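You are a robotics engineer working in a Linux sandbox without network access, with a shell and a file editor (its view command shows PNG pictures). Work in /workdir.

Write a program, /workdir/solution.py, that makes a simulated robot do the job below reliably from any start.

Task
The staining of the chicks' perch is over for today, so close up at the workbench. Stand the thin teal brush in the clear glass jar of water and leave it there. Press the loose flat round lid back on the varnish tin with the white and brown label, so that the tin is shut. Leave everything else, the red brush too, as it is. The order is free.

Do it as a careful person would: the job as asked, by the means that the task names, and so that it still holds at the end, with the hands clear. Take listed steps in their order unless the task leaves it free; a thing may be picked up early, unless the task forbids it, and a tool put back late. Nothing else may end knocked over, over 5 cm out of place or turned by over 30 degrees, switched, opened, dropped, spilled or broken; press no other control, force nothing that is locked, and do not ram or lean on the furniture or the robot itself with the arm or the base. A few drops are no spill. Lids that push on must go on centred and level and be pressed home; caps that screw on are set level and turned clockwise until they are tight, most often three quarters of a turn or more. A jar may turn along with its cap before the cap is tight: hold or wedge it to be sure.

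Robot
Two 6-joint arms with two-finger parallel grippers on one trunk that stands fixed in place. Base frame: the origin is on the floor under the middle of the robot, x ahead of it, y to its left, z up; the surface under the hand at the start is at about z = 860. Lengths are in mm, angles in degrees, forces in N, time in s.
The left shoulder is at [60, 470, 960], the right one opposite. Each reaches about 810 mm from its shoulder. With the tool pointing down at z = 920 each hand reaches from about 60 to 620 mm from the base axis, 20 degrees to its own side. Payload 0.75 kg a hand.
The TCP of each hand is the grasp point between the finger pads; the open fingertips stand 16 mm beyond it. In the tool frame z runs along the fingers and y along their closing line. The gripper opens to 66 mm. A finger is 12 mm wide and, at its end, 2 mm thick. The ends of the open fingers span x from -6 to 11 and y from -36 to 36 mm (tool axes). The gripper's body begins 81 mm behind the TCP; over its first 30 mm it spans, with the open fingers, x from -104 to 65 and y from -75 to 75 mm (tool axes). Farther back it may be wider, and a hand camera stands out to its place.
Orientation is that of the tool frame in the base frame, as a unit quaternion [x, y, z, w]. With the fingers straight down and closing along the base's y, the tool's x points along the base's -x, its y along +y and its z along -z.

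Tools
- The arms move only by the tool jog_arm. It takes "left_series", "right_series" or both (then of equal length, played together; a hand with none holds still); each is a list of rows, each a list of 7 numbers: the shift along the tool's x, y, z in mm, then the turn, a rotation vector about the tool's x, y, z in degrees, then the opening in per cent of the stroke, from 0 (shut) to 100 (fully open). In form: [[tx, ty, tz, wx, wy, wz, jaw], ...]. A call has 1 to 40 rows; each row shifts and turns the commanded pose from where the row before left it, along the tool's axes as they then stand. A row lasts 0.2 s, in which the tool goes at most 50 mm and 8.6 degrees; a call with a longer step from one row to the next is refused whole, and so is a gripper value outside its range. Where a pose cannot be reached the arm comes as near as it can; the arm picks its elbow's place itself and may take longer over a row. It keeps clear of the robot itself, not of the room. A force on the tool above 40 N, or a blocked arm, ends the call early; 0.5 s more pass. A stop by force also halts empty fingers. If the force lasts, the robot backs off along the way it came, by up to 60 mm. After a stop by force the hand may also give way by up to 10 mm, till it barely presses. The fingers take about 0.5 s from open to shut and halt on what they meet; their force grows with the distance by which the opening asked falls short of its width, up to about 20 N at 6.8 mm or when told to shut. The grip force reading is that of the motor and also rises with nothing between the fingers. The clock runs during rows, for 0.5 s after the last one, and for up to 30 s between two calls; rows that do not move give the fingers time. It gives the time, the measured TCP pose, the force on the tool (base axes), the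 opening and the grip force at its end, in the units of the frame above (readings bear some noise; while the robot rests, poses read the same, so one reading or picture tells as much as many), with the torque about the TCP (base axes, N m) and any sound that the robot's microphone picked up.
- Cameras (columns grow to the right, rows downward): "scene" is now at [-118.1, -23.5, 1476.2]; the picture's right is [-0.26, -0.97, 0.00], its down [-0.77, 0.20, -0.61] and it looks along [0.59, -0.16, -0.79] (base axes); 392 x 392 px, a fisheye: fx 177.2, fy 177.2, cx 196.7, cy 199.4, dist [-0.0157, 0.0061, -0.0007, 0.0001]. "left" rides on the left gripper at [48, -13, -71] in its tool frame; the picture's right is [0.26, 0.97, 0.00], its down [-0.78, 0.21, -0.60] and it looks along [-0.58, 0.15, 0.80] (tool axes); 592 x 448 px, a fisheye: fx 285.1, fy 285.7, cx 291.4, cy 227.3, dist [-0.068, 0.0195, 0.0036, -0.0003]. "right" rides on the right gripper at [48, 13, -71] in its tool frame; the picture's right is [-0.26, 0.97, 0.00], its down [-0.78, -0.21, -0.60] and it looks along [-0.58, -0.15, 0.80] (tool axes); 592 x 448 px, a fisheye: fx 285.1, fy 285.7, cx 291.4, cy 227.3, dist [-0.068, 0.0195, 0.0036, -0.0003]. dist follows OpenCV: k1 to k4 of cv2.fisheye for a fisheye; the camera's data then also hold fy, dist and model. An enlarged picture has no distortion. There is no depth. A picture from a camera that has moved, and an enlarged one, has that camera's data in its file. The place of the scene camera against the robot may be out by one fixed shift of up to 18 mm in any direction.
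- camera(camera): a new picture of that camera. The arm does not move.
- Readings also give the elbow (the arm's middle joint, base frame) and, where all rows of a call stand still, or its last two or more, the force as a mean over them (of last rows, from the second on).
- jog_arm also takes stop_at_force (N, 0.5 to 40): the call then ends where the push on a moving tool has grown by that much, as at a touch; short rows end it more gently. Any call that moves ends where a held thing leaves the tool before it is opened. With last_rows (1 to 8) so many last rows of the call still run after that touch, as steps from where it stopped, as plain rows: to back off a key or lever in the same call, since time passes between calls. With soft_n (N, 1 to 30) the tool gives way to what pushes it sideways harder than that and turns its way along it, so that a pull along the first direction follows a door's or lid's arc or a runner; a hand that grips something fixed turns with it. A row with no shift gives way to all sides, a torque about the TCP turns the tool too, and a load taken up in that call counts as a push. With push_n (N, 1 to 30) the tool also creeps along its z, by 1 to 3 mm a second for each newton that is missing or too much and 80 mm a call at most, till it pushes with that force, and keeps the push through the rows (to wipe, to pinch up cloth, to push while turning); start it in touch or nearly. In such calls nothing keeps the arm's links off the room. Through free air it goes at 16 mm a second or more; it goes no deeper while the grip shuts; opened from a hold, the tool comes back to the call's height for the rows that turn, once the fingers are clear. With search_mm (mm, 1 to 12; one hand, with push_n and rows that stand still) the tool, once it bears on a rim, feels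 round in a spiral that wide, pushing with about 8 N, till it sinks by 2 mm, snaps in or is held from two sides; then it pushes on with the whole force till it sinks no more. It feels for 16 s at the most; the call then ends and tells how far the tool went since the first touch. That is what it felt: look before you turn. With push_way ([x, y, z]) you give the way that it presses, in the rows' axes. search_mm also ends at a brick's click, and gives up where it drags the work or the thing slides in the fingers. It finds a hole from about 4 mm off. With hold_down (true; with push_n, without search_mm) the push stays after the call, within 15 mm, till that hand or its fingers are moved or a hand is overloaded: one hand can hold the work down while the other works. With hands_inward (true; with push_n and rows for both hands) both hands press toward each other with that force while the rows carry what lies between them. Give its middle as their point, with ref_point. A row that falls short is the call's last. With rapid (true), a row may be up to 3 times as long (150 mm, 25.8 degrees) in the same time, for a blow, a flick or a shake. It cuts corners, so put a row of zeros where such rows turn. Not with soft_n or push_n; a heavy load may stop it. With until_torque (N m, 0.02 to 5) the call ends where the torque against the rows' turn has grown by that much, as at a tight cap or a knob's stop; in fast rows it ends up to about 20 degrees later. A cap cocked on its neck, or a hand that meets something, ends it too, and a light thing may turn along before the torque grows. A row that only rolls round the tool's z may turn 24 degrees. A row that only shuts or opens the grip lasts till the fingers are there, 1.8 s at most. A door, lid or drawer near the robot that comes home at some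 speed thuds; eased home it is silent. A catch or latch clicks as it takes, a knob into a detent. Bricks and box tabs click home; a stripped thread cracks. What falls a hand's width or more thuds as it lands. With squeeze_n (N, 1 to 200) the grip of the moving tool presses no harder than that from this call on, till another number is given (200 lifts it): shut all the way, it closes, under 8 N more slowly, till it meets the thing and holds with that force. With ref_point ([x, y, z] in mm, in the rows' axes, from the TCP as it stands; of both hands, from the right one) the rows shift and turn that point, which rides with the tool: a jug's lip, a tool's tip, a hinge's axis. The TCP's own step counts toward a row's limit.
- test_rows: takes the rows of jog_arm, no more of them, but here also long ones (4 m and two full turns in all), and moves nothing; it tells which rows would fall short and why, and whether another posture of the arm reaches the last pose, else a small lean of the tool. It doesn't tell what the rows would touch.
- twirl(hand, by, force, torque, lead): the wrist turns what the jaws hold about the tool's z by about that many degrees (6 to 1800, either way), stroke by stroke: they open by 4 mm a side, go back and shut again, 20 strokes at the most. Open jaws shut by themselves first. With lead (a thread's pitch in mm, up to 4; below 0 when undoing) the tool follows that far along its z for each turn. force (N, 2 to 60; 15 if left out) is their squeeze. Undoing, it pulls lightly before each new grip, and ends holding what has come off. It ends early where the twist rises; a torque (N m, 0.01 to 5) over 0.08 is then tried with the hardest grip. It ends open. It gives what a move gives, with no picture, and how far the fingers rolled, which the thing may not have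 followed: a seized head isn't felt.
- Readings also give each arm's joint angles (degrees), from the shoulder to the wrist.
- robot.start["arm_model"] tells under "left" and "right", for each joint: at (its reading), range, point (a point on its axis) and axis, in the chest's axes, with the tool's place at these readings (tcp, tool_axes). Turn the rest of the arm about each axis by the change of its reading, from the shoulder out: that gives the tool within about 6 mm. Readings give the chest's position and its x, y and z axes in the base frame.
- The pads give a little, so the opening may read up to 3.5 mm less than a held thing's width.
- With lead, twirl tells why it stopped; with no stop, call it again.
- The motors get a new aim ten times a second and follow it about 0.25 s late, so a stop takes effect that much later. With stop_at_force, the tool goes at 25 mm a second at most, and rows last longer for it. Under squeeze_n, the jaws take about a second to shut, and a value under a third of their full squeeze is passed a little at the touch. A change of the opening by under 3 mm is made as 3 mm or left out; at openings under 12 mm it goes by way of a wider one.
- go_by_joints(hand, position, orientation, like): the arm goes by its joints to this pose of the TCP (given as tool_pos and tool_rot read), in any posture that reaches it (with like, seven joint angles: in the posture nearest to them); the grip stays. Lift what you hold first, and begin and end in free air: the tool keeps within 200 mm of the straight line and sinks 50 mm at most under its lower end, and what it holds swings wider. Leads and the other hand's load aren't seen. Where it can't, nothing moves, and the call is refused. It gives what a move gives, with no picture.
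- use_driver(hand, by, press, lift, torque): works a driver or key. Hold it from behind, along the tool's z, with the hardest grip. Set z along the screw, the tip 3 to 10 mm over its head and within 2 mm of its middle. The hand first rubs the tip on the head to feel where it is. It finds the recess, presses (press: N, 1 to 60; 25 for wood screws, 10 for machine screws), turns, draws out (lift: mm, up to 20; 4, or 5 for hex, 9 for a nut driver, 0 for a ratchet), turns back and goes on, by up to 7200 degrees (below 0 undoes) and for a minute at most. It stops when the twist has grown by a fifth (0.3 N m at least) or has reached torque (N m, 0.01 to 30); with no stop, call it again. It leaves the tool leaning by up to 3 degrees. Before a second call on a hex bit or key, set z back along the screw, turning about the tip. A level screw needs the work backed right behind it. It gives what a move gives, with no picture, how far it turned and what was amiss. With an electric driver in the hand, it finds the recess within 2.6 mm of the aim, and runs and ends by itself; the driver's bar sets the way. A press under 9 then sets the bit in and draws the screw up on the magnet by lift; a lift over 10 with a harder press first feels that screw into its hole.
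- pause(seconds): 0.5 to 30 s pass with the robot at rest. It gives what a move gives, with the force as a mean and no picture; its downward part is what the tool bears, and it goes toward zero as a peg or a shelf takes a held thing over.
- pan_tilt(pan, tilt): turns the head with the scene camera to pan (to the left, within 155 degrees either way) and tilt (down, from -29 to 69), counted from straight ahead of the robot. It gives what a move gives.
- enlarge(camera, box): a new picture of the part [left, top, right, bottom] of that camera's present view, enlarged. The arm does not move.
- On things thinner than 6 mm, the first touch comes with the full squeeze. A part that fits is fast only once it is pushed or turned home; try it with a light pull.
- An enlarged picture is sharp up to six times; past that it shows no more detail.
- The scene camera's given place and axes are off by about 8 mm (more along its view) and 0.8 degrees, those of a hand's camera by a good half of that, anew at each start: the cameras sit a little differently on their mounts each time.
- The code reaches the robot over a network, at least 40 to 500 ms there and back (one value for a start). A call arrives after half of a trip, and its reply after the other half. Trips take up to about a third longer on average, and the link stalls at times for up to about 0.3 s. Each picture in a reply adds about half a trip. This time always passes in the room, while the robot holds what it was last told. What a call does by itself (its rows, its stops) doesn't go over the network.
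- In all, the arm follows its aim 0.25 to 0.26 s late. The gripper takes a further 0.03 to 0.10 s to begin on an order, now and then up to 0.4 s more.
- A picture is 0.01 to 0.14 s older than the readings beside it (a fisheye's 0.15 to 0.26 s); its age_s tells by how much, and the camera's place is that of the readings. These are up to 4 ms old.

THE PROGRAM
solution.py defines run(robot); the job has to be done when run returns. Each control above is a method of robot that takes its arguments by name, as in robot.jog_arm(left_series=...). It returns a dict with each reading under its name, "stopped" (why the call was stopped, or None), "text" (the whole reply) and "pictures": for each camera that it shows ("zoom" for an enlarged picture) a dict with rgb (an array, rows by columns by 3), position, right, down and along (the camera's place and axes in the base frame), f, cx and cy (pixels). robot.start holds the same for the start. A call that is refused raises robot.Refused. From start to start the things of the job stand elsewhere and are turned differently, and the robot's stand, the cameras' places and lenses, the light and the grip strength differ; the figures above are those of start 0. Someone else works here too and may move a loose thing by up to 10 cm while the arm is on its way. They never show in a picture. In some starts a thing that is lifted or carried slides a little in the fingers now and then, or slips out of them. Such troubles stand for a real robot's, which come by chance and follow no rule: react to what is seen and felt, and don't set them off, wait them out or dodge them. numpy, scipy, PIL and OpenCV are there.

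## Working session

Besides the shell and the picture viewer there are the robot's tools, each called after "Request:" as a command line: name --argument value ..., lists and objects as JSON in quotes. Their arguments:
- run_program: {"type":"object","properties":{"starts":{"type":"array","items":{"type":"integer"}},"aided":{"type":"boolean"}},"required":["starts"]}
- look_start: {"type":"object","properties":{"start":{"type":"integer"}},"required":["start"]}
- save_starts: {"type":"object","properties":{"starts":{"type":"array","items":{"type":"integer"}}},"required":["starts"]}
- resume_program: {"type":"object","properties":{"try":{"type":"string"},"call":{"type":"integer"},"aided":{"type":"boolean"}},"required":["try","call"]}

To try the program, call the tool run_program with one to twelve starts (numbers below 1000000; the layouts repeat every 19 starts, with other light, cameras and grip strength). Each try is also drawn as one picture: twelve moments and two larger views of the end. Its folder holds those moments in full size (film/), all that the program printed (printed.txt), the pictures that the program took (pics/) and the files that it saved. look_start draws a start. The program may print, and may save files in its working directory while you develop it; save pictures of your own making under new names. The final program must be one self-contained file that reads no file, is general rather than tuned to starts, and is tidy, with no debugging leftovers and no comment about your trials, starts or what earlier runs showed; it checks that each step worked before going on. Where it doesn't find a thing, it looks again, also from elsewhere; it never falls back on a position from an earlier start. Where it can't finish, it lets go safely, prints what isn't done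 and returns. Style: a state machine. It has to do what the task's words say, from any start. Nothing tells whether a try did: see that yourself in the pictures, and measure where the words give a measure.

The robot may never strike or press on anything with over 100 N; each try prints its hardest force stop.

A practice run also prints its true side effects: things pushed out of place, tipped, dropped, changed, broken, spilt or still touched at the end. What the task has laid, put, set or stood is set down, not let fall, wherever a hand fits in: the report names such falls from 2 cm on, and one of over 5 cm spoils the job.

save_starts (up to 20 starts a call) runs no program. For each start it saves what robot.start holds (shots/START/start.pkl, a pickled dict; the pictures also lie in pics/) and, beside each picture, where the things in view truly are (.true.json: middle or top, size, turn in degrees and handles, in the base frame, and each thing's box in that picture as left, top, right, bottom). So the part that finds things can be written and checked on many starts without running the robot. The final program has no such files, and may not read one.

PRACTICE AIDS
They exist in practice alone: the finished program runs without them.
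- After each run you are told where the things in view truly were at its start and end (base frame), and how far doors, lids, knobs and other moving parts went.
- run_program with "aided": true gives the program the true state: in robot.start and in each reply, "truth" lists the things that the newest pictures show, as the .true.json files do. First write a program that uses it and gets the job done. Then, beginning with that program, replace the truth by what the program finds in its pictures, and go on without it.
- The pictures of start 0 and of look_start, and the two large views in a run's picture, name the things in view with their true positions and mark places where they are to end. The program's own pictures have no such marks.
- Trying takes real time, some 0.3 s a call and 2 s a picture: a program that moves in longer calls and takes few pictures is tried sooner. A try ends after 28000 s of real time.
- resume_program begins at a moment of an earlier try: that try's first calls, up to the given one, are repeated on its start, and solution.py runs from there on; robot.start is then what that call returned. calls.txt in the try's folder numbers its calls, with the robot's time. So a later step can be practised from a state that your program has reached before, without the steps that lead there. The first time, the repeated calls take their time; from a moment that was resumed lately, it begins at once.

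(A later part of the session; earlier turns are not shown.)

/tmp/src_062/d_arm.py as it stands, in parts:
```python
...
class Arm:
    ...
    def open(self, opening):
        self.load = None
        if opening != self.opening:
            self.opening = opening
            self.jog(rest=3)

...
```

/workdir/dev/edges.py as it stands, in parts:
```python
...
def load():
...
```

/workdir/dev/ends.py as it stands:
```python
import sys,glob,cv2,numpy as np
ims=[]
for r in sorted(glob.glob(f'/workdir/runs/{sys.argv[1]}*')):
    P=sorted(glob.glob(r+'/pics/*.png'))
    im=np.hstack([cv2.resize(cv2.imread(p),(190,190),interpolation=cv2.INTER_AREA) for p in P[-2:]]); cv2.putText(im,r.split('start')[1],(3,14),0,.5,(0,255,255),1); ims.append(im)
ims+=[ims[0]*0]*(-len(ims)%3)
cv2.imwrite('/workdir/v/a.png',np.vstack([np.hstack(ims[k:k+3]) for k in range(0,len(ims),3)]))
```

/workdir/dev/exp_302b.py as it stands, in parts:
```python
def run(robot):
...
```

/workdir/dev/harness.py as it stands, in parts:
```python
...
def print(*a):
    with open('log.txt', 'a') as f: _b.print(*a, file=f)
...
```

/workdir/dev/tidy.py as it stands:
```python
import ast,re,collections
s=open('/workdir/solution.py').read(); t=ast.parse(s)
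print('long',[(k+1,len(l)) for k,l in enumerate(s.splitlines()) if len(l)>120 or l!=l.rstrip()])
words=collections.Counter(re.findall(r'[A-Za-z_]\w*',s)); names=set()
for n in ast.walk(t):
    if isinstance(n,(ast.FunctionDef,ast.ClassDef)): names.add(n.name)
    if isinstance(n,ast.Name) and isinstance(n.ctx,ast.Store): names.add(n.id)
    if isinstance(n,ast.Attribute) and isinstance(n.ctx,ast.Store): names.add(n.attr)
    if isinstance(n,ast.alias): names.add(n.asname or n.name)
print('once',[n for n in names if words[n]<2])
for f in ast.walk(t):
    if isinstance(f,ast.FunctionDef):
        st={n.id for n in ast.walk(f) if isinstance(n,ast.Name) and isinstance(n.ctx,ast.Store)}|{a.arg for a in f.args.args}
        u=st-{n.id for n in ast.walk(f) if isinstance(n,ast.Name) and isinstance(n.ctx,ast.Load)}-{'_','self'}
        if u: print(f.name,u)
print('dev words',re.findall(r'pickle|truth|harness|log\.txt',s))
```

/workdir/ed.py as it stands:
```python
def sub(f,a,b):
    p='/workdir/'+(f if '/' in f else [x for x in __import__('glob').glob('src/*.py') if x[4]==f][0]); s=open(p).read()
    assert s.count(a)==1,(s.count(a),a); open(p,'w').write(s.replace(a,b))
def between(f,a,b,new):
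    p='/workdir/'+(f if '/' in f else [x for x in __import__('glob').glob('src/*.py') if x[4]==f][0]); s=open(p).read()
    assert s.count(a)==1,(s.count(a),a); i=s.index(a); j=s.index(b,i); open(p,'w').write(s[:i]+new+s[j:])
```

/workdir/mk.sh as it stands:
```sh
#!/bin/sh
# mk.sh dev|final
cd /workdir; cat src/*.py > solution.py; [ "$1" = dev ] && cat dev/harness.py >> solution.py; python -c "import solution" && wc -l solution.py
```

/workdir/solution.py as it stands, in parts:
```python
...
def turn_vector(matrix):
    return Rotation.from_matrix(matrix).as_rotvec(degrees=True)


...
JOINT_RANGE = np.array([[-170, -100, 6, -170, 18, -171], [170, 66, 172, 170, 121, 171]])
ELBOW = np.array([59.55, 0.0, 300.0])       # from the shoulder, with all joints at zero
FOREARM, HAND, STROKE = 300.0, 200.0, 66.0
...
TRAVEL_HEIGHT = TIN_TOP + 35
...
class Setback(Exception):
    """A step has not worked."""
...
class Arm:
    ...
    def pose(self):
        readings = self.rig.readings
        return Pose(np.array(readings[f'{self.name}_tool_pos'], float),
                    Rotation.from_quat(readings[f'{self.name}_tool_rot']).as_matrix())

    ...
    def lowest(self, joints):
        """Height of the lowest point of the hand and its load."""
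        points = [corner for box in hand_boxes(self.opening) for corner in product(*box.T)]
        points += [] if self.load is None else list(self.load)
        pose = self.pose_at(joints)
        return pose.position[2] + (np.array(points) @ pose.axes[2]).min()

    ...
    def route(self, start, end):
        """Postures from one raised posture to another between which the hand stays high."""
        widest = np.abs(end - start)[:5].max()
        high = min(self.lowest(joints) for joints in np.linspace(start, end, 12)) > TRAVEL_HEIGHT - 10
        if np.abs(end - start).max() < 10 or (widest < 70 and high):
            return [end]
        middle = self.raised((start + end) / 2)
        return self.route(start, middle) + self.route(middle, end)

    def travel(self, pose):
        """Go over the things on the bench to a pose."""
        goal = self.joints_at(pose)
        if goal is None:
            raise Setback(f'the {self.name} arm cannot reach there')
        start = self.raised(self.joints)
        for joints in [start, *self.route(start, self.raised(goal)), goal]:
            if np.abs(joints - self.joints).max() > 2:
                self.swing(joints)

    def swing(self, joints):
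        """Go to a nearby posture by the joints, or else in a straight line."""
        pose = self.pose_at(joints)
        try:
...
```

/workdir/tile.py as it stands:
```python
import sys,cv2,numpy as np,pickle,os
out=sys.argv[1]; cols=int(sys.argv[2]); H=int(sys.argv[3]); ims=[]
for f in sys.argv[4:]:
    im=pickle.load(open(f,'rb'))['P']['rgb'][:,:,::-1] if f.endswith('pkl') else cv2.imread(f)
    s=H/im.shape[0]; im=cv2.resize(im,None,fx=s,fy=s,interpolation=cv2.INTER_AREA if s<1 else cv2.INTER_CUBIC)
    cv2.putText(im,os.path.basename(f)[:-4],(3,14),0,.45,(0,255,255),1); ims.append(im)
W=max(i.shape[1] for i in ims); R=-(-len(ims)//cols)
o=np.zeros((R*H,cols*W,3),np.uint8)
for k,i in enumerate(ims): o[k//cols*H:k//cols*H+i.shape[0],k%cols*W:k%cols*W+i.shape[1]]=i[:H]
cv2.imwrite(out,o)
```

```bash
cd /workdir && python - <<'E'
from ed import *
sub('d', """        \"\"\"Postures from one raised posture to another between which the hand stays high.\"\"\"
        widest = np.abs(end - start)[:5].max()
        high = min(self.lowest(joints) for joints in np.linspace(start, end, 12)) > TRAVEL_HEIGHT - 10
        if np.abs(end - start).max() < 10 or (widest < 70 and high):
""", """        \"\"\"Postures from one raised posture to another between which the hand stays high and turns moderately.\"\"\"
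        swings = np.abs(end - start)
        high = min(self.lowest(joints) for joints in np.linspace(start, end, 12)) > TRAVEL_HEIGHT - 10
        if swings.max() < 10 or (np.all(swings < WIDEST_SWINGS) and high):
""")
sub('d', """ELBOW = np.array([59.55""", """WIDEST_SWINGS = np.array([70, 70, 70, 70, 70, 110])
ELBOW = np.array([59.55""")
sub('d', """                self.swing(joints)

    def swing""", """                self.swing(joints)
        if np.linalg.norm(turn_vector(self.pose.axes.T @ pose.axes)) > 15:
            raise Setback(f'the {self.name} hand has not turned as it should')

    def swing""")
E
grep -n "def turn_vector" -A4 src/*.py; ./mk.sh final && python dev/tidy.py; cp solution.py dev/solution_066.txt; rm -rf /tmp/src_066; cp -r src /tmp/src_066
```

```text
src/a_head.py:50:def turn_vector(matrix):
src/a_head.py-51-    return Rotation.from_matrix(matrix).as_rotvec(degrees=True)
src/a_head.py-52-
src/a_head.py-53-
src/a_head.py-54-def unit(v):
1428 solution.py
long []
once ['__getitem__']
dev words []
```

Request:
run_program --starts '[312,313,314,315,316,317,318,319,320,321,322,323]'

```text
start 312: the program ran to its end; ended at 223 s after 183 calls; force stops 0; side effects: none; picture: runs/066_start312/film.png
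truly, at the start (base frame, mm): teal brush middle [344.0, 323.0, 865.0], turned -15.0 degrees; water jar middle [399.0, 130.0, 915.0], turned -8.0 degrees; wood varnish tin middle [443.0, -14.0, 918.0], turned -177.0 degrees; open stain tin middle [550.0, -340.0, 918.0], turned -90.0 degrees; lid middle [290.0, -40.0, 862.0], turned -90.0 degrees; stain cup middle [560.0, 30.0, 896.0], turned -90.0 degrees
truly, at the end (base frame, mm): teal brush middle [411.0, 107.0, 961.0], turned 105.0 degrees; water jar middle [399.0, 130.0, 915.0], turned -8.0 degrees; wood varnish tin middle [443.0, -14.0, 918.0], turned -177.0 degrees; short perch rail middle [535.0, 460.0, 879.0], turned -89.0 degrees; open stain tin middle [550.0, -340.0, 918.0], turned -90.0 degrees; middle bench drawer middle [416.0, 370.0, 730.0], slid to 0.0 (shut 0.0, open 330.0)
truly, parts that move: middle bench drawer slides from 0 (shut) to 330 (open) mm: 0 at the start, 0 to 0 on the way, 0 at the end; right bench drawer slides from 0 (shut) to 330 (open) mm: 0 at the start, 0 to 0 on the way, 0 at the end
Done: the tin is shut and the teal brush stands in the jar.

start 313: the program ran to its end; ended at 216 s after 188 calls; force stops 0; side effects: none; picture: runs/066_start313/film.png
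truly, at the start (base frame, mm): teal brush middle [386.0, 232.0, 865.0], turned 117.0 degrees; water jar middle [500.0, 150.0, 915.0], turned -90.0 degrees; wood varnish tin middle [465.0, -148.0, 918.0], turned -165.0 degrees; lid middle [340.0, -40.0, 862.0], turned -90.0 degrees; stain cup middle [610.0, 30.0, 896.0], turned -90.0 degrees
truly, at the end (base frame, mm): teal brush middle [492.0, 125.0, 962.0], turned 72.0 degrees; water jar middle [500.0, 150.0, 915.0], turned -90.0 degrees; wood varnish tin middle [466.0, -148.0, 918.0], turned -165.0 degrees; short perch rail middle [585.0, 460.0, 879.0], turned -89.0 degrees; lid middle [466.0, -148.0, 979.0], turned -60.0 degrees; open stain tin middle [600.0, -340.0, 918.0], turned -90.0 degrees
truly, parts that move: right bench drawer slides from 0 (shut) to 330 (open) mm: 0 at the start, 0 to 0 on the way, 0 at the end; middle bench drawer slides from 0 (shut) to 330 (open) mm: 0 at the start, 0 to 0 on the way, 0 at the end
Done: the tin is shut and the teal brush stands in the jar.

start 314: the program ran to its end; ended at 198 s after 201 calls; force stops 0; side effects: none; picture: runs/066_start314/film.png
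truly, at the start (base frame, mm): teal brush middle [323.0, 195.0, 865.0], turned 1.0 degrees; water jar middle [419.0, -13.0, 915.0], turned 96.0 degrees; wood varnish tin middle [468.0, -249.0, 918.0], turned -170.0 degrees; lid middle [290.0, -190.0, 862.0], turned -90.0 degrees; short perch rail middle [535.0, 310.0, 879.0], turned -89.0 degrees; stain cup middle [560.0, -120.0, 896.0], turned -90.0 degrees
truly, at the end (base frame, mm): teal brush middle [407.0, -36.0, 961.0], turned 46.0 degrees; water jar middle [419.0, -13.0, 915.0], turned 96.0 degrees; wood varnish tin middle [468.0, -249.0, 918.0], turned -170.0 degrees; lid middle [468.0, -249.0, 979.0], turned -70.0 degrees; open stain tin middle [550.0, -490.0, 918.0], turned -90.0 degrees; short perch rail middle [535.0, 310.0, 879.0], turned -89.0 degrees
truly, parts that move: right bench drawer slides from 0 (shut) to 330 (open) mm: 0 at the start, 0 to 0 on the way, 0 at the end; middle bench drawer slides from 0 (shut) to 330 (open) mm: 0 at the start, 0 to 0 on the way, 0 at the end
take_brush: the brush has been moved
Done: the tin is shut and the teal brush stands in the jar.

start 315: the program ran to its end; ended at 236 s after 180 calls; force stops 0; side effects: none; picture: runs/066_start315/film.png
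truly, at the start (base frame, mm): teal brush middle [392.0, 205.0, 865.0], turned -127.0 degrees; water jar middle [371.0, 5.0, 915.0], turned -84.0 degrees; wood varnish tin middle [485.0, -208.0, 918.0], turned -148.0 degrees; lid middle [290.0, -140.0, 862.0], turned -90.0 degrees; short perch rail middle [535.0, 360.0, 879.0], turned -89.0 degrees; stain cup middle [560.0, -70.0, 896.0], turned -90.0 degrees; open stain tin middle [550.0, -440.0, 918.0], turned -90.0 degrees; right bench drawer middle [416.0, -190.0, 730.0], slid to 0.0 (shut 0.0, open 330.0)
truly, at the end (base frame, mm): teal brush middle [362.0, -20.0, 961.0], turned 75.0 degrees; water jar middle [371.0, 5.0, 915.0], turned -84.0 degrees; wood varnish tin middle [486.0, -208.0, 918.0], turned -148.0 degrees; open stain tin middle [550.0, -440.0, 918.0], turned -90.0 degrees; lid middle [486.0, -208.0, 979.0], turned -68.0 degrees; short perch rail middle [535.0, 360.0, 879.0], turned -89.0 degrees
truly, parts that move: right bench drawer slides from 0 (shut) to 330 (open) mm: 0 at the start, 0 to 0 on the way, 0 at the end; middle bench drawer slides from 0 (shut) to 330 (open) mm: 0 at the start, 0 to 0 on the way, 0 at the end
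Done: the tin is shut and the teal brush stands in the jar.

start 316: the program ran to its end; ended at 206 s after 212 calls; force stops 0; side effects: none; picture: runs/066_start316/film.png
truly, at the start (base frame, mm): teal brush middle [360.0, 251.0, 865.0], turned -176.0 degrees; water jar middle [463.0, 129.0, 915.0], turned -123.0 degrees; wood varnish tin middle [510.0, -186.0, 918.0], turned -53.0 degrees; lid middle [340.0, -90.0, 862.0], turned -90.0 degrees
truly, at the end (base frame, mm): teal brush middle [452.0, 105.0, 961.0], turned 84.0 degrees; water jar middle [463.0, 129.0, 915.0], turned -123.0 degrees; wood varnish tin middle [511.0, -186.0, 918.0], turned -53.0 degrees; lid middle [511.0, -186.0, 979.0], turned -70.0 degrees; open stain tin middle [600.0, -390.0, 918.0], turned -90.0 degrees; short perch rail middle [585.0, 410.0, 879.0], turned -89.0 degrees
truly, parts that move: right bench drawer slides from 0 (shut) to 330 (open) mm: 0 at the start, 0 to 0 on the way, 0 at the end; middle bench drawer slides from 0 (shut) to 330 (open) mm: 0 at the start, 0 to 0 on the way, 0 at the end
take_brush: the brush has been moved
Done: the tin is shut and the teal brush stands in the jar.

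start 317: the program ran to its end; ended at 237 s after 203 calls; force stops 0; side effects: none; picture: runs/066_start317/film.png
truly, at the start (base frame, mm): teal brush middle [318.0, 194.0, 865.0], turned 80.0 degrees; water jar middle [416.0, 9.0, 915.0], turned -157.0 degrees; wood varnish tin middle [418.0, -229.0, 918.0], turned 55.0 degrees; lid middle [290.0, -190.0, 862.0], turned -90.0 degrees; short perch rail middle [535.0, 310.0, 879.0], turned -89.0 degrees; stain cup middle [560.0, -120.0, 896.0], turned -90.0 degrees
truly, at the end (base frame, mm): teal brush middle [411.0, -16.0, 960.0], turned 87.0 degrees; water jar middle [416.0, 9.0, 915.0], turned -157.0 degrees; wood varnish tin middle [419.0, -229.0, 918.0], turned 55.0 degrees; lid middle [419.0, -229.0, 979.0], turned -71.0 degrees; open stain tin middle [550.0, -490.0, 918.0], turned -90.0 degrees; short perch rail middle [535.0, 310.0, 879.0], turned -89.0 degrees
truly, parts that move: right bench drawer slides from 0 (shut) to 330 (open) mm: 0 at the start, 0 to 0 on the way, 0 at the end; middle bench drawer slides from 0 (shut) to 330 (open) mm: 0 at the start, 0 to 0 on the way, 0 at the end
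take_brush: the brush has been moved
Done: the tin is shut and the teal brush stands in the jar.

start 318: the program ran to its end; ended at 289 s after 197 calls; force stops 0; side effects: none; picture: runs/066_start318/film.png
truly, at the start (base frame, mm): teal brush middle [334.0, 332.0, 865.0], turned -173.0 degrees; water jar middle [410.0, 200.0, 915.0], turned -19.0 degrees; wood varnish tin middle [424.0, -183.0, 918.0], turned -140.0 degrees; lid middle [290.0, -90.0, 862.0], turned -90.0 degrees; stain cup middle [560.0, -20.0, 896.0], turned -90.0 degrees
truly, at the end (base frame, mm): teal brush middle [408.0, 181.0, 952.0], turned 105.0 degrees; water jar middle [410.0, 200.0, 915.0], turned -19.0 degrees; wood varnish tin middle [425.0, -183.0, 918.0], turned -140.0 degrees; lid middle [425.0, -183.0, 979.0], turned -70.0 degrees; open stain tin middle [550.0, -390.0, 918.0], turned -90.0 degrees; short perch rail middle [535.0, 410.0, 879.0], turned -89.0 degrees
truly, parts that move: right bench drawer slides from 0 (shut) to 330 (open) mm: 0 at the start, 0 to 0 on the way, 0 at the end; middle bench drawer slides from 0 (shut) to 330 (open) mm: 0 at the start, 0 to 0 on the way, 0 at the end
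Done: the tin is shut and the teal brush stands in the jar.

start 319: the program ran to its end; ended at 287 s after 218 calls; force stops 0; side effects: none; picture: runs/066_start319/film.png
truly, at the start (base frame, mm): teal brush middle [366.0, 21.0, 865.0], turned 167.0 degrees; water jar middle [456.0, 123.0, 915.0], turned 6.0 degrees; wood varnish tin middle [460.0, -138.0, 918.0], turned 176.0 degrees; lid middle [340.0, -140.0, 862.0], turned -90.0 degrees; short perch rail middle [585.0, 360.0, 879.0], turned -89.0 degrees; stain cup middle [610.0, -70.0, 896.0], turned -90.0 degrees
truly, at the end (base frame, mm): teal brush middle [452.0, 147.0, 959.0], turned -111.0 degrees; water jar middle [456.0, 123.0, 915.0], turned 6.0 degrees; wood varnish tin middle [462.0, -138.0, 918.0], turned 176.0 degrees; open stain tin middle [600.0, -440.0, 918.0], turned -90.0 degrees; lid middle [462.0, -138.0, 979.0], turned -68.0 degrees; short perch rail middle [585.0, 360.0, 879.0], turned -89.0 degrees
truly, parts that move: right bench drawer slides from 0 (shut) to 330 (open) mm: 0 at the start, 0 to 0 on the way, 0 at the end; middle bench drawer slides from 0 (shut) to 330 (open) mm: 0 at the start, 0 to 0 on the way, 0 at the end
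take_brush: jog_arm was stopped: stopped in row 6 (left hand): the held thing left the tool; the commanded pose is now the measured one
Done: the tin is shut and the teal brush stands in the jar.

start 320: the program ran to its end; ended at 292 s after 292 calls; force stops 0; side effects: none; picture: runs/066_start320/film.png
truly, at the start (base frame, mm): teal brush middle [367.0, 283.0, 865.0], turned 99.0 degrees; water jar middle [413.0, -6.0, 915.0], turned 172.0 degrees; wood varnish tin middle [496.0, -229.0, 918.0], turned 17.0 degrees; lid middle [290.0, -140.0, 862.0], turned -90.0 degrees; short perch rail middle [535.0, 360.0, 879.0], turned -89.0 degrees; stain cup middle [560.0, -70.0, 896.0], turned -90.0 degrees
truly, at the end (base frame, mm): teal brush middle [407.0, -22.0, 951.0], turned 75.0 degrees; water jar middle [413.0, -6.0, 915.0], turned 172.0 degrees; wood varnish tin middle [498.0, -229.0, 918.0], turned 18.0 degrees; open stain tin middle [550.0, -440.0, 918.0], turned -90.0 degrees; lid middle [498.0, -229.0, 979.0], turned -72.0 degrees; short perch rail middle [535.0, 360.0, 879.0], turned -89.0 degrees
truly, parts that move: right bench drawer slides from 0 (shut) to 330 (open) mm: 0 at the start, 0 to 0 on the way, 0 at the end; middle bench drawer slides from 0 (shut) to 330 (open) mm: 0 at the start, 0 to 0 on the way, 0 at the end
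take_brush: the brush has been moved
stand_brush: go_by_joints was stopped: stopped (left hand): the held thing left the tool; the commanded pose is now the measured one
take_brush: jog_arm was stopped: stopped in row 8 (left hand): the held thing left the tool; the commanded pose is now the measured one
take_brush: jog_arm was stopped: stopped in row 9 (left hand): the held thing left the tool; the commanded pose is now the measured one
Done: the tin is shut and the teal brush stands in the jar.

start 321: the program ran to its end; ended at 253 s after 219 calls; force stops 0; side effects: none; picture: runs/066_start321/film.png
truly, at the start (base frame, mm): teal brush middle [255.0, -19.0, 865.0], turned 79.0 degrees; water jar middle [410.0, 114.0, 915.0], turned -167.0 degrees; wood varnish tin middle [517.0, -257.0, 918.0], turned -22.0 degrees; lid middle [290.0, -190.0, 862.0], turned -90.0 degrees; short perch rail middle [535.0, 310.0, 879.0], turned -89.0 degrees; stain cup middle [560.0, -120.0, 896.0], turned -90.0 degrees
truly, at the end (base frame, mm): teal brush middle [406.0, 88.0, 962.0], turned 93.0 degrees; water jar middle [410.0, 114.0, 915.0], turned -167.0 degrees; wood varnish tin middle [518.0, -257.0, 918.0], turned -21.0 degrees; open stain tin middle [550.0, -490.0, 918.0], turned -90.0 degrees; lid middle [518.0, -257.0, 979.0], turned -66.0 degrees; short perch rail middle [535.0, 310.0, 879.0], turned -89.0 degrees
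truly, parts that move: right bench drawer slides from 0 (shut) to 330 (open) mm: 0 at the start, 0 to 0 on the way, 0 at the end; middle bench drawer slides from 0 (shut) to 330 (open) mm: 0 at the start, 0 to 0 on the way, 0 at the end
Done: the tin is shut and the teal brush stands in the jar.

start 322: the program ran to its end; ended at 221 s after 210 calls; force stops 0; side effects: none; picture: runs/066_start322/film.png
truly, at the start (base frame, mm): teal brush middle [301.0, 322.0, 865.0], turned 100.0 degrees; water jar middle [421.0, 156.0, 915.0], turned -71.0 degrees; wood varnish tin middle [424.0, -101.0, 918.0], turned 158.0 degrees; lid middle [290.0, -90.0, 862.0], turned -90.0 degrees; stain cup middle [560.0, -20.0, 896.0], turned -90.0 degrees
truly, at the end (base frame, mm): teal brush middle [419.0, 130.0, 961.0], turned 89.0 degrees; water jar middle [421.0, 156.0, 915.0], turned -71.0 degrees; wood varnish tin middle [425.0, -101.0, 918.0], turned 158.0 degrees; open stain tin middle [550.0, -390.0, 918.0], turned -90.0 degrees; short perch rail middle [535.0, 410.0, 879.0], turned -89.0 degrees; lid middle [425.0, -101.0, 979.0], turned -59.0 degrees
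truly, parts that move: right bench drawer slides from 0 (shut) to 330 (open) mm: 0 at the start, 0 to 0 on the way, 0 at the end; middle bench drawer slides from 0 (shut) to 330 (open) mm: 0 at the start, 0 to 0 on the way, 0 at the end
Done: the tin is shut and the teal brush stands in the jar.

start 323: the program ran to its end; ended at 207 s after 207 calls; force stops 0; side effects: none; picture: runs/066_start323/film.png
truly, at the start (base frame, mm): teal brush middle [302.0, 244.0, 865.0], turned -90.0 degrees; water jar middle [415.0, 93.0, 915.0], turned 65.0 degrees; wood varnish tin middle [408.0, -257.0, 918.0], turned 91.0 degrees; lid middle [290.0, -140.0, 862.0], turned -90.0 degrees; stain cup middle [560.0, -70.0, 896.0], turned -90.0 degrees; open stain tin middle [550.0, -440.0, 918.0], turned -90.0 degrees
truly, at the end (base frame, mm): teal brush middle [413.0, 73.0, 954.0], turned 63.0 degrees; water jar middle [415.0, 93.0, 915.0], turned 65.0 degrees; wood varnish tin middle [409.0, -257.0, 918.0], turned 91.0 degrees; lid middle [409.0, -257.0, 979.0], turned -80.0 degrees; open stain tin middle [550.0, -440.0, 918.0], turned -90.0 degrees; short perch rail middle [535.0, 360.0, 879.0], turned -89.0 degrees
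truly, parts that move: right bench drawer slides from 0 (shut) to 330 (open) mm: 0 at the start, 0 to 0 on the way, 0 at the end; middle bench drawer slides from 0 (shut) to 330 (open) mm: 0 at the start, 0 to 0 on the way, 0 at the end; left bench drawer slides from 0 (shut) to 330 (open) mm: 0 at the start, 0 to 0 on the way, 0 at the end
take_brush: the brush has been moved
Done: the tin is shut and the teal brush stands in the jar.
```

```bash
cd /workdir && python dev/ends.py 066
```

```text
(no output)
```

View /workdir/v/a.png

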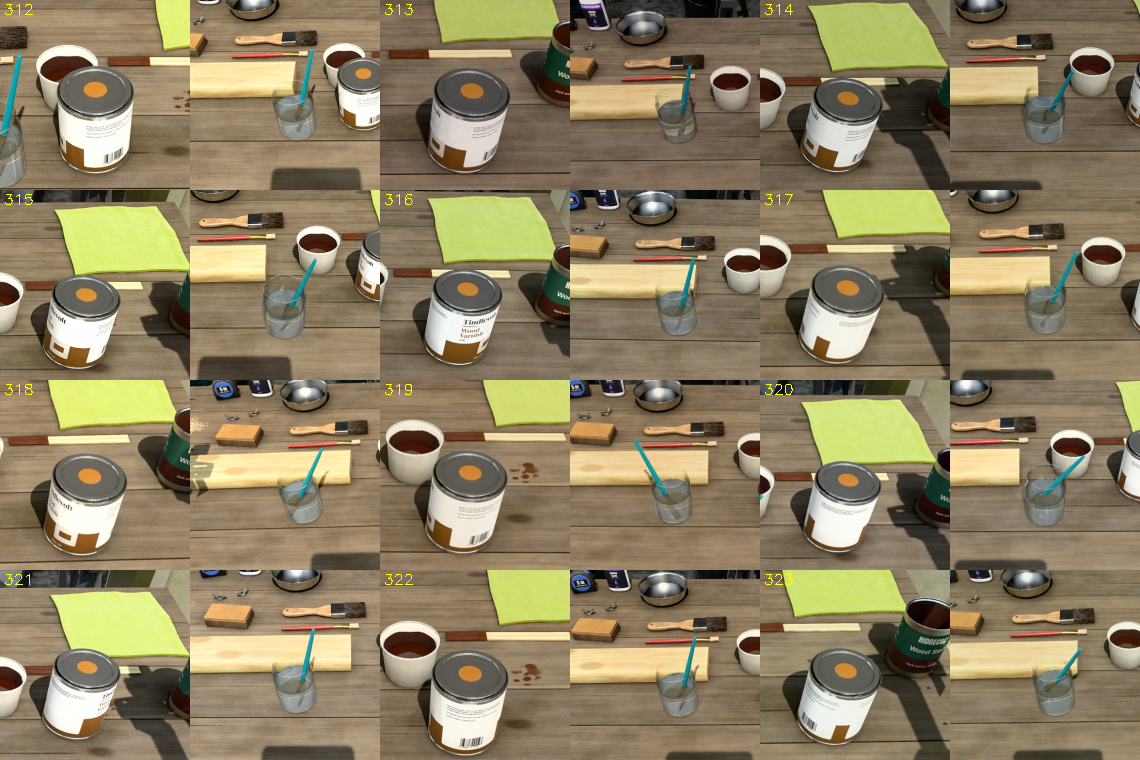

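Request:
run_program --starts '[324,325,326,327,328,329,330,331,340,343,359,378]'

```text
start 324: the program ran to its end; ended at 219 s after 199 calls; force stops 0; side effects: none; picture: runs/067_start324/film.png
truly, at the start (base frame, mm): teal brush middle [270.0, 246.0, 865.0], turned -134.0 degrees; water jar middle [423.0, 247.0, 915.0], turned 178.0 degrees; wood varnish tin middle [409.0, 37.0, 918.0], turned 165.0 degrees; open stain tin middle [550.0, -340.0, 918.0], turned -90.0 degrees; lid middle [290.0, -40.0, 862.0], turned -90.0 degrees; stain cup middle [560.0, 30.0, 896.0], turned -90.0 degrees; short perch rail middle [535.0, 460.0, 879.0], turned -89.0 degrees
truly, at the end (base frame, mm): teal brush middle [419.0, 240.0, 964.0], turned 177.0 degrees; water jar middle [423.0, 247.0, 915.0], turned 178.0 degrees; wood varnish tin middle [411.0, 36.0, 918.0], turned 165.0 degrees; short perch rail middle [535.0, 460.0, 879.0], turned -89.0 degrees; open stain tin middle [550.0, -340.0, 918.0], turned -90.0 degrees; middle bench drawer middle [416.0, 370.0, 730.0], slid to 0.0 (shut 0.0, open 330.0)
truly, parts that move: middle bench drawer slides from 0 (shut) to 330 (open) mm: 0 at the start, 0 to 0 on the way, 0 at the end; right bench drawer slides from 0 (shut) to 330 (open) mm: 0 at the start, 0 to 0 on the way, 0 at the end
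Done: the tin is shut and the teal brush stands in the jar.

start 325: the program ran to its end; ended at 274 s after 244 calls; force stops 0; side effects: none; picture: runs/067_start325/film.png
truly, at the start (base frame, mm): teal brush middle [256.0, 140.0, 865.0], turned 125.0 degrees; water jar middle [414.0, 111.0, 915.0], turned -163.0 degrees; wood varnish tin middle [457.0, -210.0, 918.0], turned -73.0 degrees; lid middle [290.0, -140.0, 862.0], turned -90.0 degrees; stain cup middle [560.0, -70.0, 896.0], turned -90.0 degrees; open stain tin middle [550.0, -440.0, 918.0], turned -90.0 degrees; right bench drawer middle [416.0, -190.0, 730.0], slid to 0.0 (shut 0.0, open 330.0)
truly, at the end (base frame, mm): teal brush middle [412.0, 138.0, 963.0], turned -107.0 degrees; water jar middle [414.0, 111.0, 915.0], turned -163.0 degrees; wood varnish tin middle [458.0, -210.0, 918.0], turned -73.0 degrees; open stain tin middle [550.0, -440.0, 918.0], turned -90.0 degrees; lid middle [458.0, -210.0, 979.0], turned -67.0 degrees; short perch rail middle [535.0, 360.0, 879.0], turned -89.0 degrees
truly, parts that move: right bench drawer slides from 0 (shut) to 330 (open) mm: 0 at the start, 0 to 0 on the way, 0 at the end; middle bench drawer slides from 0 (shut) to 330 (open) mm: 0 at the start, 0 to 0 on the way, 0 at the end
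take_brush: the brush has been moved
Done: the tin is shut and the teal brush stands in the jar.

start 326: the program ran to its end; ended at 186 s after 187 calls; force stops 0; side effects: none; picture: runs/067_start326/film.png
truly, at the start (base frame, mm): teal brush middle [276.0, 166.0, 865.0], turned 94.0 degrees; water jar middle [414.0, 99.0, 915.0], turned -38.0 degrees; wood varnish tin middle [424.0, -155.0, 918.0], turned 173.0 degrees; lid middle [290.0, -90.0, 862.0], turned -90.0 degrees; stain cup middle [560.0, -20.0, 896.0], turned -90.0 degrees
truly, at the end (base frame, mm): teal brush middle [410.0, 73.0, 962.0], turned 84.0 degrees; water jar middle [414.0, 99.0, 915.0], turned -38.0 degrees; wood varnish tin middle [425.0, -155.0, 918.0], turned 174.0 degrees; open stain tin middle [550.0, -390.0, 918.0], turned -90.0 degrees; short perch rail middle [535.0, 410.0, 879.0], turned -89.0 degrees; lid middle [425.0, -155.0, 979.0], turned -67.0 degrees
truly, parts that move: right bench drawer slides from 0 (shut) to 330 (open) mm: 0 at the start, 0 to 0 on the way, 0 at the end; middle bench drawer slides from 0 (shut) to 330 (open) mm: 0 at the start, 0 to 0 on the way, 0 at the end
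Done: the tin is shut and the teal brush stands in the jar.

start 327: the program ran to its end; ended at 190 s after 171 calls; force stops 0; side effects: none; picture: runs/067_start327/film.png
truly, at the start (base frame, mm): teal brush middle [339.0, 216.0, 865.0], turned -169.0 degrees; water jar middle [408.0, 15.0, 915.0], turned 55.0 degrees; wood varnish tin middle [431.0, -200.0, 918.0], turned 11.0 degrees; lid middle [290.0, -140.0, 862.0], turned -90.0 degrees; stain cup middle [560.0, -70.0, 896.0], turned -90.0 degrees; open stain tin middle [550.0, -440.0, 918.0], turned -90.0 degrees; right bench drawer middle [416.0, -190.0, 730.0], slid to 0.0 (shut 0.0, open 330.0)
truly, at the end (base frame, mm): teal brush middle [404.0, -11.0, 961.0], turned 79.0 degrees; water jar middle [408.0, 15.0, 915.0], turned 55.0 degrees; wood varnish tin middle [432.0, -199.0, 918.0], turned 11.0 degrees; lid middle [432.0, -199.0, 979.0], turned -70.0 degrees; open stain tin middle [550.0, -440.0, 918.0], turned -90.0 degrees; short perch rail middle [535.0, 360.0, 879.0], turned -89.0 degrees
truly, parts that move: right bench drawer slides from 0 (shut) to 330 (open) mm: 0 at the start, 0 to 0 on the way, 0 at the end; middle bench drawer slides from 0 (shut) to 330 (open) mm: 0 at the start, 0 to 0 on the way, 0 at the end
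Done: the tin is shut and the teal brush stands in the jar.

start 328: the program ran to its end; ended at 225 s after 197 calls; force stops 0; side effects: none; picture: runs/067_start328/film.png
truly, at the start (base frame, mm): teal brush middle [265.0, 128.0, 865.0], turned -112.0 degrees; water jar middle [410.0, 153.0, 915.0], turned 66.0 degrees; wood varnish tin middle [492.0, -177.0, 918.0], turned -78.0 degrees; lid middle [290.0, -90.0, 862.0], turned -90.0 degrees; short perch rail middle [535.0, 410.0, 879.0], turned -89.0 degrees; stain cup middle [560.0, -20.0, 896.0], turned -90.0 degrees
truly, at the end (base frame, mm): teal brush middle [411.0, 127.0, 960.0], turned 74.0 degrees; water jar middle [410.0, 153.0, 915.0], turned 66.0 degrees; wood varnish tin middle [493.0, -177.0, 918.0], turned -78.0 degrees; open stain tin middle [550.0, -390.0, 918.0], turned -90.0 degrees; short perch rail middle [535.0, 410.0, 879.0], turned -89.0 degrees; lid middle [493.0, -177.0, 979.0], turned -67.0 degrees
truly, parts that move: right bench drawer slides from 0 (shut) to 330 (open) mm: 0 at the start, 0 to 0 on the way, 0 at the end; middle bench drawer slides from 0 (shut) to 330 (open) mm: 0 at the start, 0 to 0 on the way, 0 at the end
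Done: the tin is shut and the teal brush stands in the jar.

start 329: the program ran to its end; ended at 209 s after 191 calls; force stops 0; side effects: none; picture: runs/067_start329/film.png
truly, at the start (base frame, mm): teal brush middle [441.0, 192.0, 865.0], turned 93.0 degrees; water jar middle [371.0, 32.0, 915.0], turned -86.0 degrees; wood varnish tin middle [427.0, -181.0, 918.0], turned -106.0 degrees; lid middle [290.0, -90.0, 862.0], turned -90.0 degrees; stain cup middle [560.0, -20.0, 896.0], turned -90.0 degrees
truly, at the end (base frame, mm): teal brush middle [361.0, 8.0, 961.0], turned 61.0 degrees; water jar middle [371.0, 32.0, 915.0], turned -86.0 degrees; wood varnish tin middle [428.0, -181.0, 918.0], turned -106.0 degrees; open stain tin middle [550.0, -390.0, 918.0], turned -90.0 degrees; lid middle [428.0, -181.0, 979.0], turned -71.0 degrees; short perch rail middle [535.0, 410.0, 879.0], turned -89.0 degrees
truly, parts that move: right bench drawer slides from 0 (shut) to 330 (open) mm: 0 at the start, 0 to 0 on the way, 0 at the end; middle bench drawer slides from 0 (shut) to 330 (open) mm: 0 at the start, 0 to 0 on the way, 0 at the end
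Done: the tin is shut and the teal brush stands in the jar.

start 330: the program ran to its end; ended at 197 s after 183 calls; force stops 0; side effects: none; picture: runs/067_start330/film.png
truly, at the start (base frame, mm): teal brush middle [286.0, 151.0, 865.0], turned -88.0 degrees; water jar middle [459.0, 30.0, 915.0], turned -149.0 degrees; wood varnish tin middle [478.0, -246.0, 918.0], turned -49.0 degrees; lid middle [340.0, -140.0, 862.0], turned -90.0 degrees; short perch rail middle [585.0, 360.0, 879.0], turned -89.0 degrees
truly, at the end (base frame, mm): teal brush middle [469.0, 5.0, 962.0], turned 88.0 degrees; water jar middle [459.0, 30.0, 915.0], turned -149.0 degrees; wood varnish tin middle [479.0, -246.0, 918.0], turned -49.0 degrees; lid middle [479.0, -246.0, 979.0], turned -70.0 degrees; open stain tin middle [600.0, -440.0, 918.0], turned -90.0 degrees; short perch rail middle [585.0, 360.0, 879.0], turned -89.0 degrees
truly, parts that move: right bench drawer slides from 0 (shut) to 330 (open) mm: 0 at the start, 0 to 0 on the way, 0 at the end; middle bench drawer slides from 0 (shut) to 330 (open) mm: 0 at the start, 0 to 0 on the way, 0 at the end
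Done: the tin is shut and the teal brush stands in the jar.

start 331: the program ran to its end; ended at 251 s after 223 calls; force stops 0; side effects: none; picture: runs/067_start331/film.png
truly, at the start (base frame, mm): teal brush middle [344.0, 323.0, 865.0], turned -15.0 degrees; water jar middle [399.0, 130.0, 915.0], turned -8.0 degrees; wood varnish tin middle [443.0, -14.0, 918.0], turned -177.0 degrees; open stain tin middle [550.0, -340.0, 918.0], turned -90.0 degrees; lid middle [290.0, -40.0, 862.0], turned -90.0 degrees; stain cup middle [560.0, 30.0, 896.0], turned -90.0 degrees; short perch rail middle [535.0, 460.0, 879.0], turned -89.0 degrees
truly, at the end (base frame, mm): teal brush middle [405.0, 104.0, 962.0], turned 90.0 degrees; water jar middle [399.0, 130.0, 915.0], turned -8.0 degrees; wood varnish tin middle [444.0, -14.0, 918.0], turned -177.0 degrees; short perch rail middle [535.0, 460.0, 879.0], turned -89.0 degrees; open stain tin middle [550.0, -340.0, 918.0], turned -90.0 degrees; middle bench drawer middle [416.0, 370.0, 730.0], slid to 0.0 (shut 0.0, open 330.0)
truly, parts that move: middle bench drawer slides from 0 (shut) to 330 (open) mm: 0 at the start, 0 to 0 on the way, 0 at the end; right bench drawer slides from 0 (shut) to 330 (open) mm: 0 at the start, 0 to 0 on the way, 0 at the end
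stand_brush: go_by_joints was stopped: stopped (left hand): the held thing left the tool; the commanded pose is now the measured one
Done: the tin is shut and the teal brush stands in the jar.

start 340: the program ran to its end; ended at 255 s after 187 calls; force stops 0; side effects: none; picture: runs/067_start340/film.png
truly, at the start (base frame, mm): teal brush middle [255.0, -19.0, 865.0], turned 79.0 degrees; water jar middle [410.0, 114.0, 915.0], turned -167.0 degrees; wood varnish tin middle [517.0, -257.0, 918.0], turned -22.0 degrees; lid middle [290.0, -190.0, 862.0], turned -90.0 degrees; short perch rail middle [535.0, 310.0, 879.0], turned -89.0 degrees; stain cup middle [560.0, -120.0, 896.0], turned -90.0 degrees; right bench drawer middle [416.0, -240.0, 730.0], slid to 0.0 (shut 0.0, open 330.0)
truly, at the end (base frame, mm): teal brush middle [429.0, 96.0, 952.0], turned 164.0 degrees; water jar middle [414.0, 107.0, 915.0], turned -169.0 degrees; wood varnish tin middle [518.0, -257.0, 918.0], turned -22.0 degrees; open stain tin middle [550.0, -490.0, 918.0], turned -90.0 degrees; lid middle [518.0, -257.0, 979.0], turned -68.0 degrees; short perch rail middle [535.0, 310.0, 879.0], turned -89.0 degrees
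truly, parts that move: right bench drawer slides from 0 (shut) to 330 (open) mm: 0 at the start, 0 to 0 on the way, 0 at the end; middle bench drawer slides from 0 (shut) to 330 (open) mm: 0 at the start, 0 to 0 on the way, 0 at the end
Done: the tin is shut and the teal brush stands in the jar.

start 343: the program ran to its end; ended at 222 s after 229 calls; force stops 0; side effects: none; picture: runs/067_start343/film.png
truly, at the start (base frame, mm): teal brush middle [270.0, 246.0, 865.0], turned -134.0 degrees; water jar middle [423.0, 247.0, 915.0], turned 178.0 degrees; wood varnish tin middle [409.0, 37.0, 918.0], turned 165.0 degrees; open stain tin middle [550.0, -340.0, 918.0], turned -90.0 degrees; lid middle [290.0, -40.0, 862.0], turned -90.0 degrees; stain cup middle [560.0, 30.0, 896.0], turned -90.0 degrees; short perch rail middle [535.0, 460.0, 879.0], turned -89.0 degrees
truly, at the end (base frame, mm): teal brush middle [426.0, 220.0, 963.0], turned 103.0 degrees; water jar middle [423.0, 247.0, 915.0], turned 178.0 degrees; wood varnish tin middle [410.0, 37.0, 918.0], turned 165.0 degrees; short perch rail middle [535.0, 460.0, 879.0], turned -89.0 degrees; open stain tin middle [550.0, -340.0, 918.0], turned -90.0 degrees; middle bench drawer middle [416.0, 370.0, 730.0], slid to 0.0 (shut 0.0, open 330.0)
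truly, parts that move: middle bench drawer slides from 0 (shut) to 330 (open) mm: 0 at the start, 0 to 0 on the way, 0 at the end; right bench drawer slides from 0 (shut) to 330 (open) mm: 0 at the start, 0 to 0 on the way, 0 at the end
take_brush: the brush has been moved
Done: the tin is shut and the teal brush stands in the jar.

start 359: the program ran to its end; ended at 249 s after 189 calls; force stops 0; side effects: none; picture: runs/067_start359/film.png
truly, at the start (base frame, mm): teal brush middle [255.0, -19.0, 865.0], turned 79.0 degrees; water jar middle [410.0, 114.0, 915.0], turned -167.0 degrees; wood varnish tin middle [517.0, -257.0, 918.0], turned -22.0 degrees; lid middle [290.0, -190.0, 862.0], turned -90.0 degrees; short perch rail middle [535.0, 310.0, 879.0], turned -89.0 degrees; open stain tin middle [550.0, -490.0, 918.0], turned -90.0 degrees; stain cup middle [560.0, -120.0, 896.0], turned -90.0 degrees; right bench drawer middle [416.0, -240.0, 730.0], slid to 0.0 (shut 0.0, open 330.0)
truly, at the end (base frame, mm): teal brush middle [407.0, 88.0, 962.0], turned 89.0 degrees; water jar middle [410.0, 114.0, 915.0], turned -167.0 degrees; wood varnish tin middle [518.0, -257.0, 918.0], turned -21.0 degrees; open stain tin middle [550.0, -490.0, 918.0], turned -90.0 degrees; lid middle [518.0, -257.0, 979.0], turned -68.0 degrees; short perch rail middle [535.0, 310.0, 879.0], turned -89.0 degrees
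truly, parts that move: right bench drawer slides from 0 (shut) to 330 (open) mm: 0 at the start, 0 to 0 on the way, 0 at the end; middle bench drawer slides from 0 (shut) to 330 (open) mm: 0 at the start, 0 to 0 on the way, 0 at the end
Done: the tin is shut and the teal brush stands in the jar.

start 378: the program ran to its end; ended at 245 s after 205 calls; force stops 0; side effects: none; picture: runs/067_start378/film.png
truly, at the start (base frame, mm): teal brush middle [255.0, -19.0, 865.0], turned 79.0 degrees; water jar middle [410.0, 114.0, 915.0], turned -167.0 degrees; wood varnish tin middle [517.0, -257.0, 918.0], turned -22.0 degrees; lid middle [290.0, -190.0, 862.0], turned -90.0 degrees; short perch rail middle [535.0, 310.0, 879.0], turned -89.0 degrees; stain cup middle [560.0, -120.0, 896.0], turned -90.0 degrees
truly, at the end (base frame, mm): teal brush middle [409.0, 140.0, 961.0], turned -96.0 degrees; water jar middle [410.0, 114.0, 915.0], turned -167.0 degrees; wood varnish tin middle [517.0, -257.0, 918.0], turned -22.0 degrees; lid middle [514.0, -256.0, 979.0], turned -67.0 degrees; open stain tin middle [550.0, -490.0, 918.0], turned -90.0 degrees; short perch rail middle [535.0, 310.0, 879.0], turned -89.0 degrees
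truly, parts that move: right bench drawer slides from 0 (shut) to 330 (open) mm: 0 at the start, 0 to 0 on the way, 0 at the end; middle bench drawer slides from 0 (shut) to 330 (open) mm: 0 at the start, 0 to 0 on the way, 0 at the end
take_brush: the brush has been moved
Done: the tin is shut and the teal brush stands in the jar.
```

```bash
cd /workdir && python - <<'E'
import json,glob,subprocess
fs=[]
for f in sorted(glob.glob('runs/066_start320/pics/*_zoom.json')):
    P=json.load(open(f))
    if P['position'][2]<1300: fs.append(f[:-4]+'png')
print([f[-12:-9] for f in fs])
subprocess.run(['python','tile.py','v/a.png','5','280',*fs[-10:]])
E
```

```text
['003', '007', '033', '037', '062', '064', '099', '101', '135', '139', '164', '168', '189', '193', '223', '227', '252', '255', '284', '288']
```

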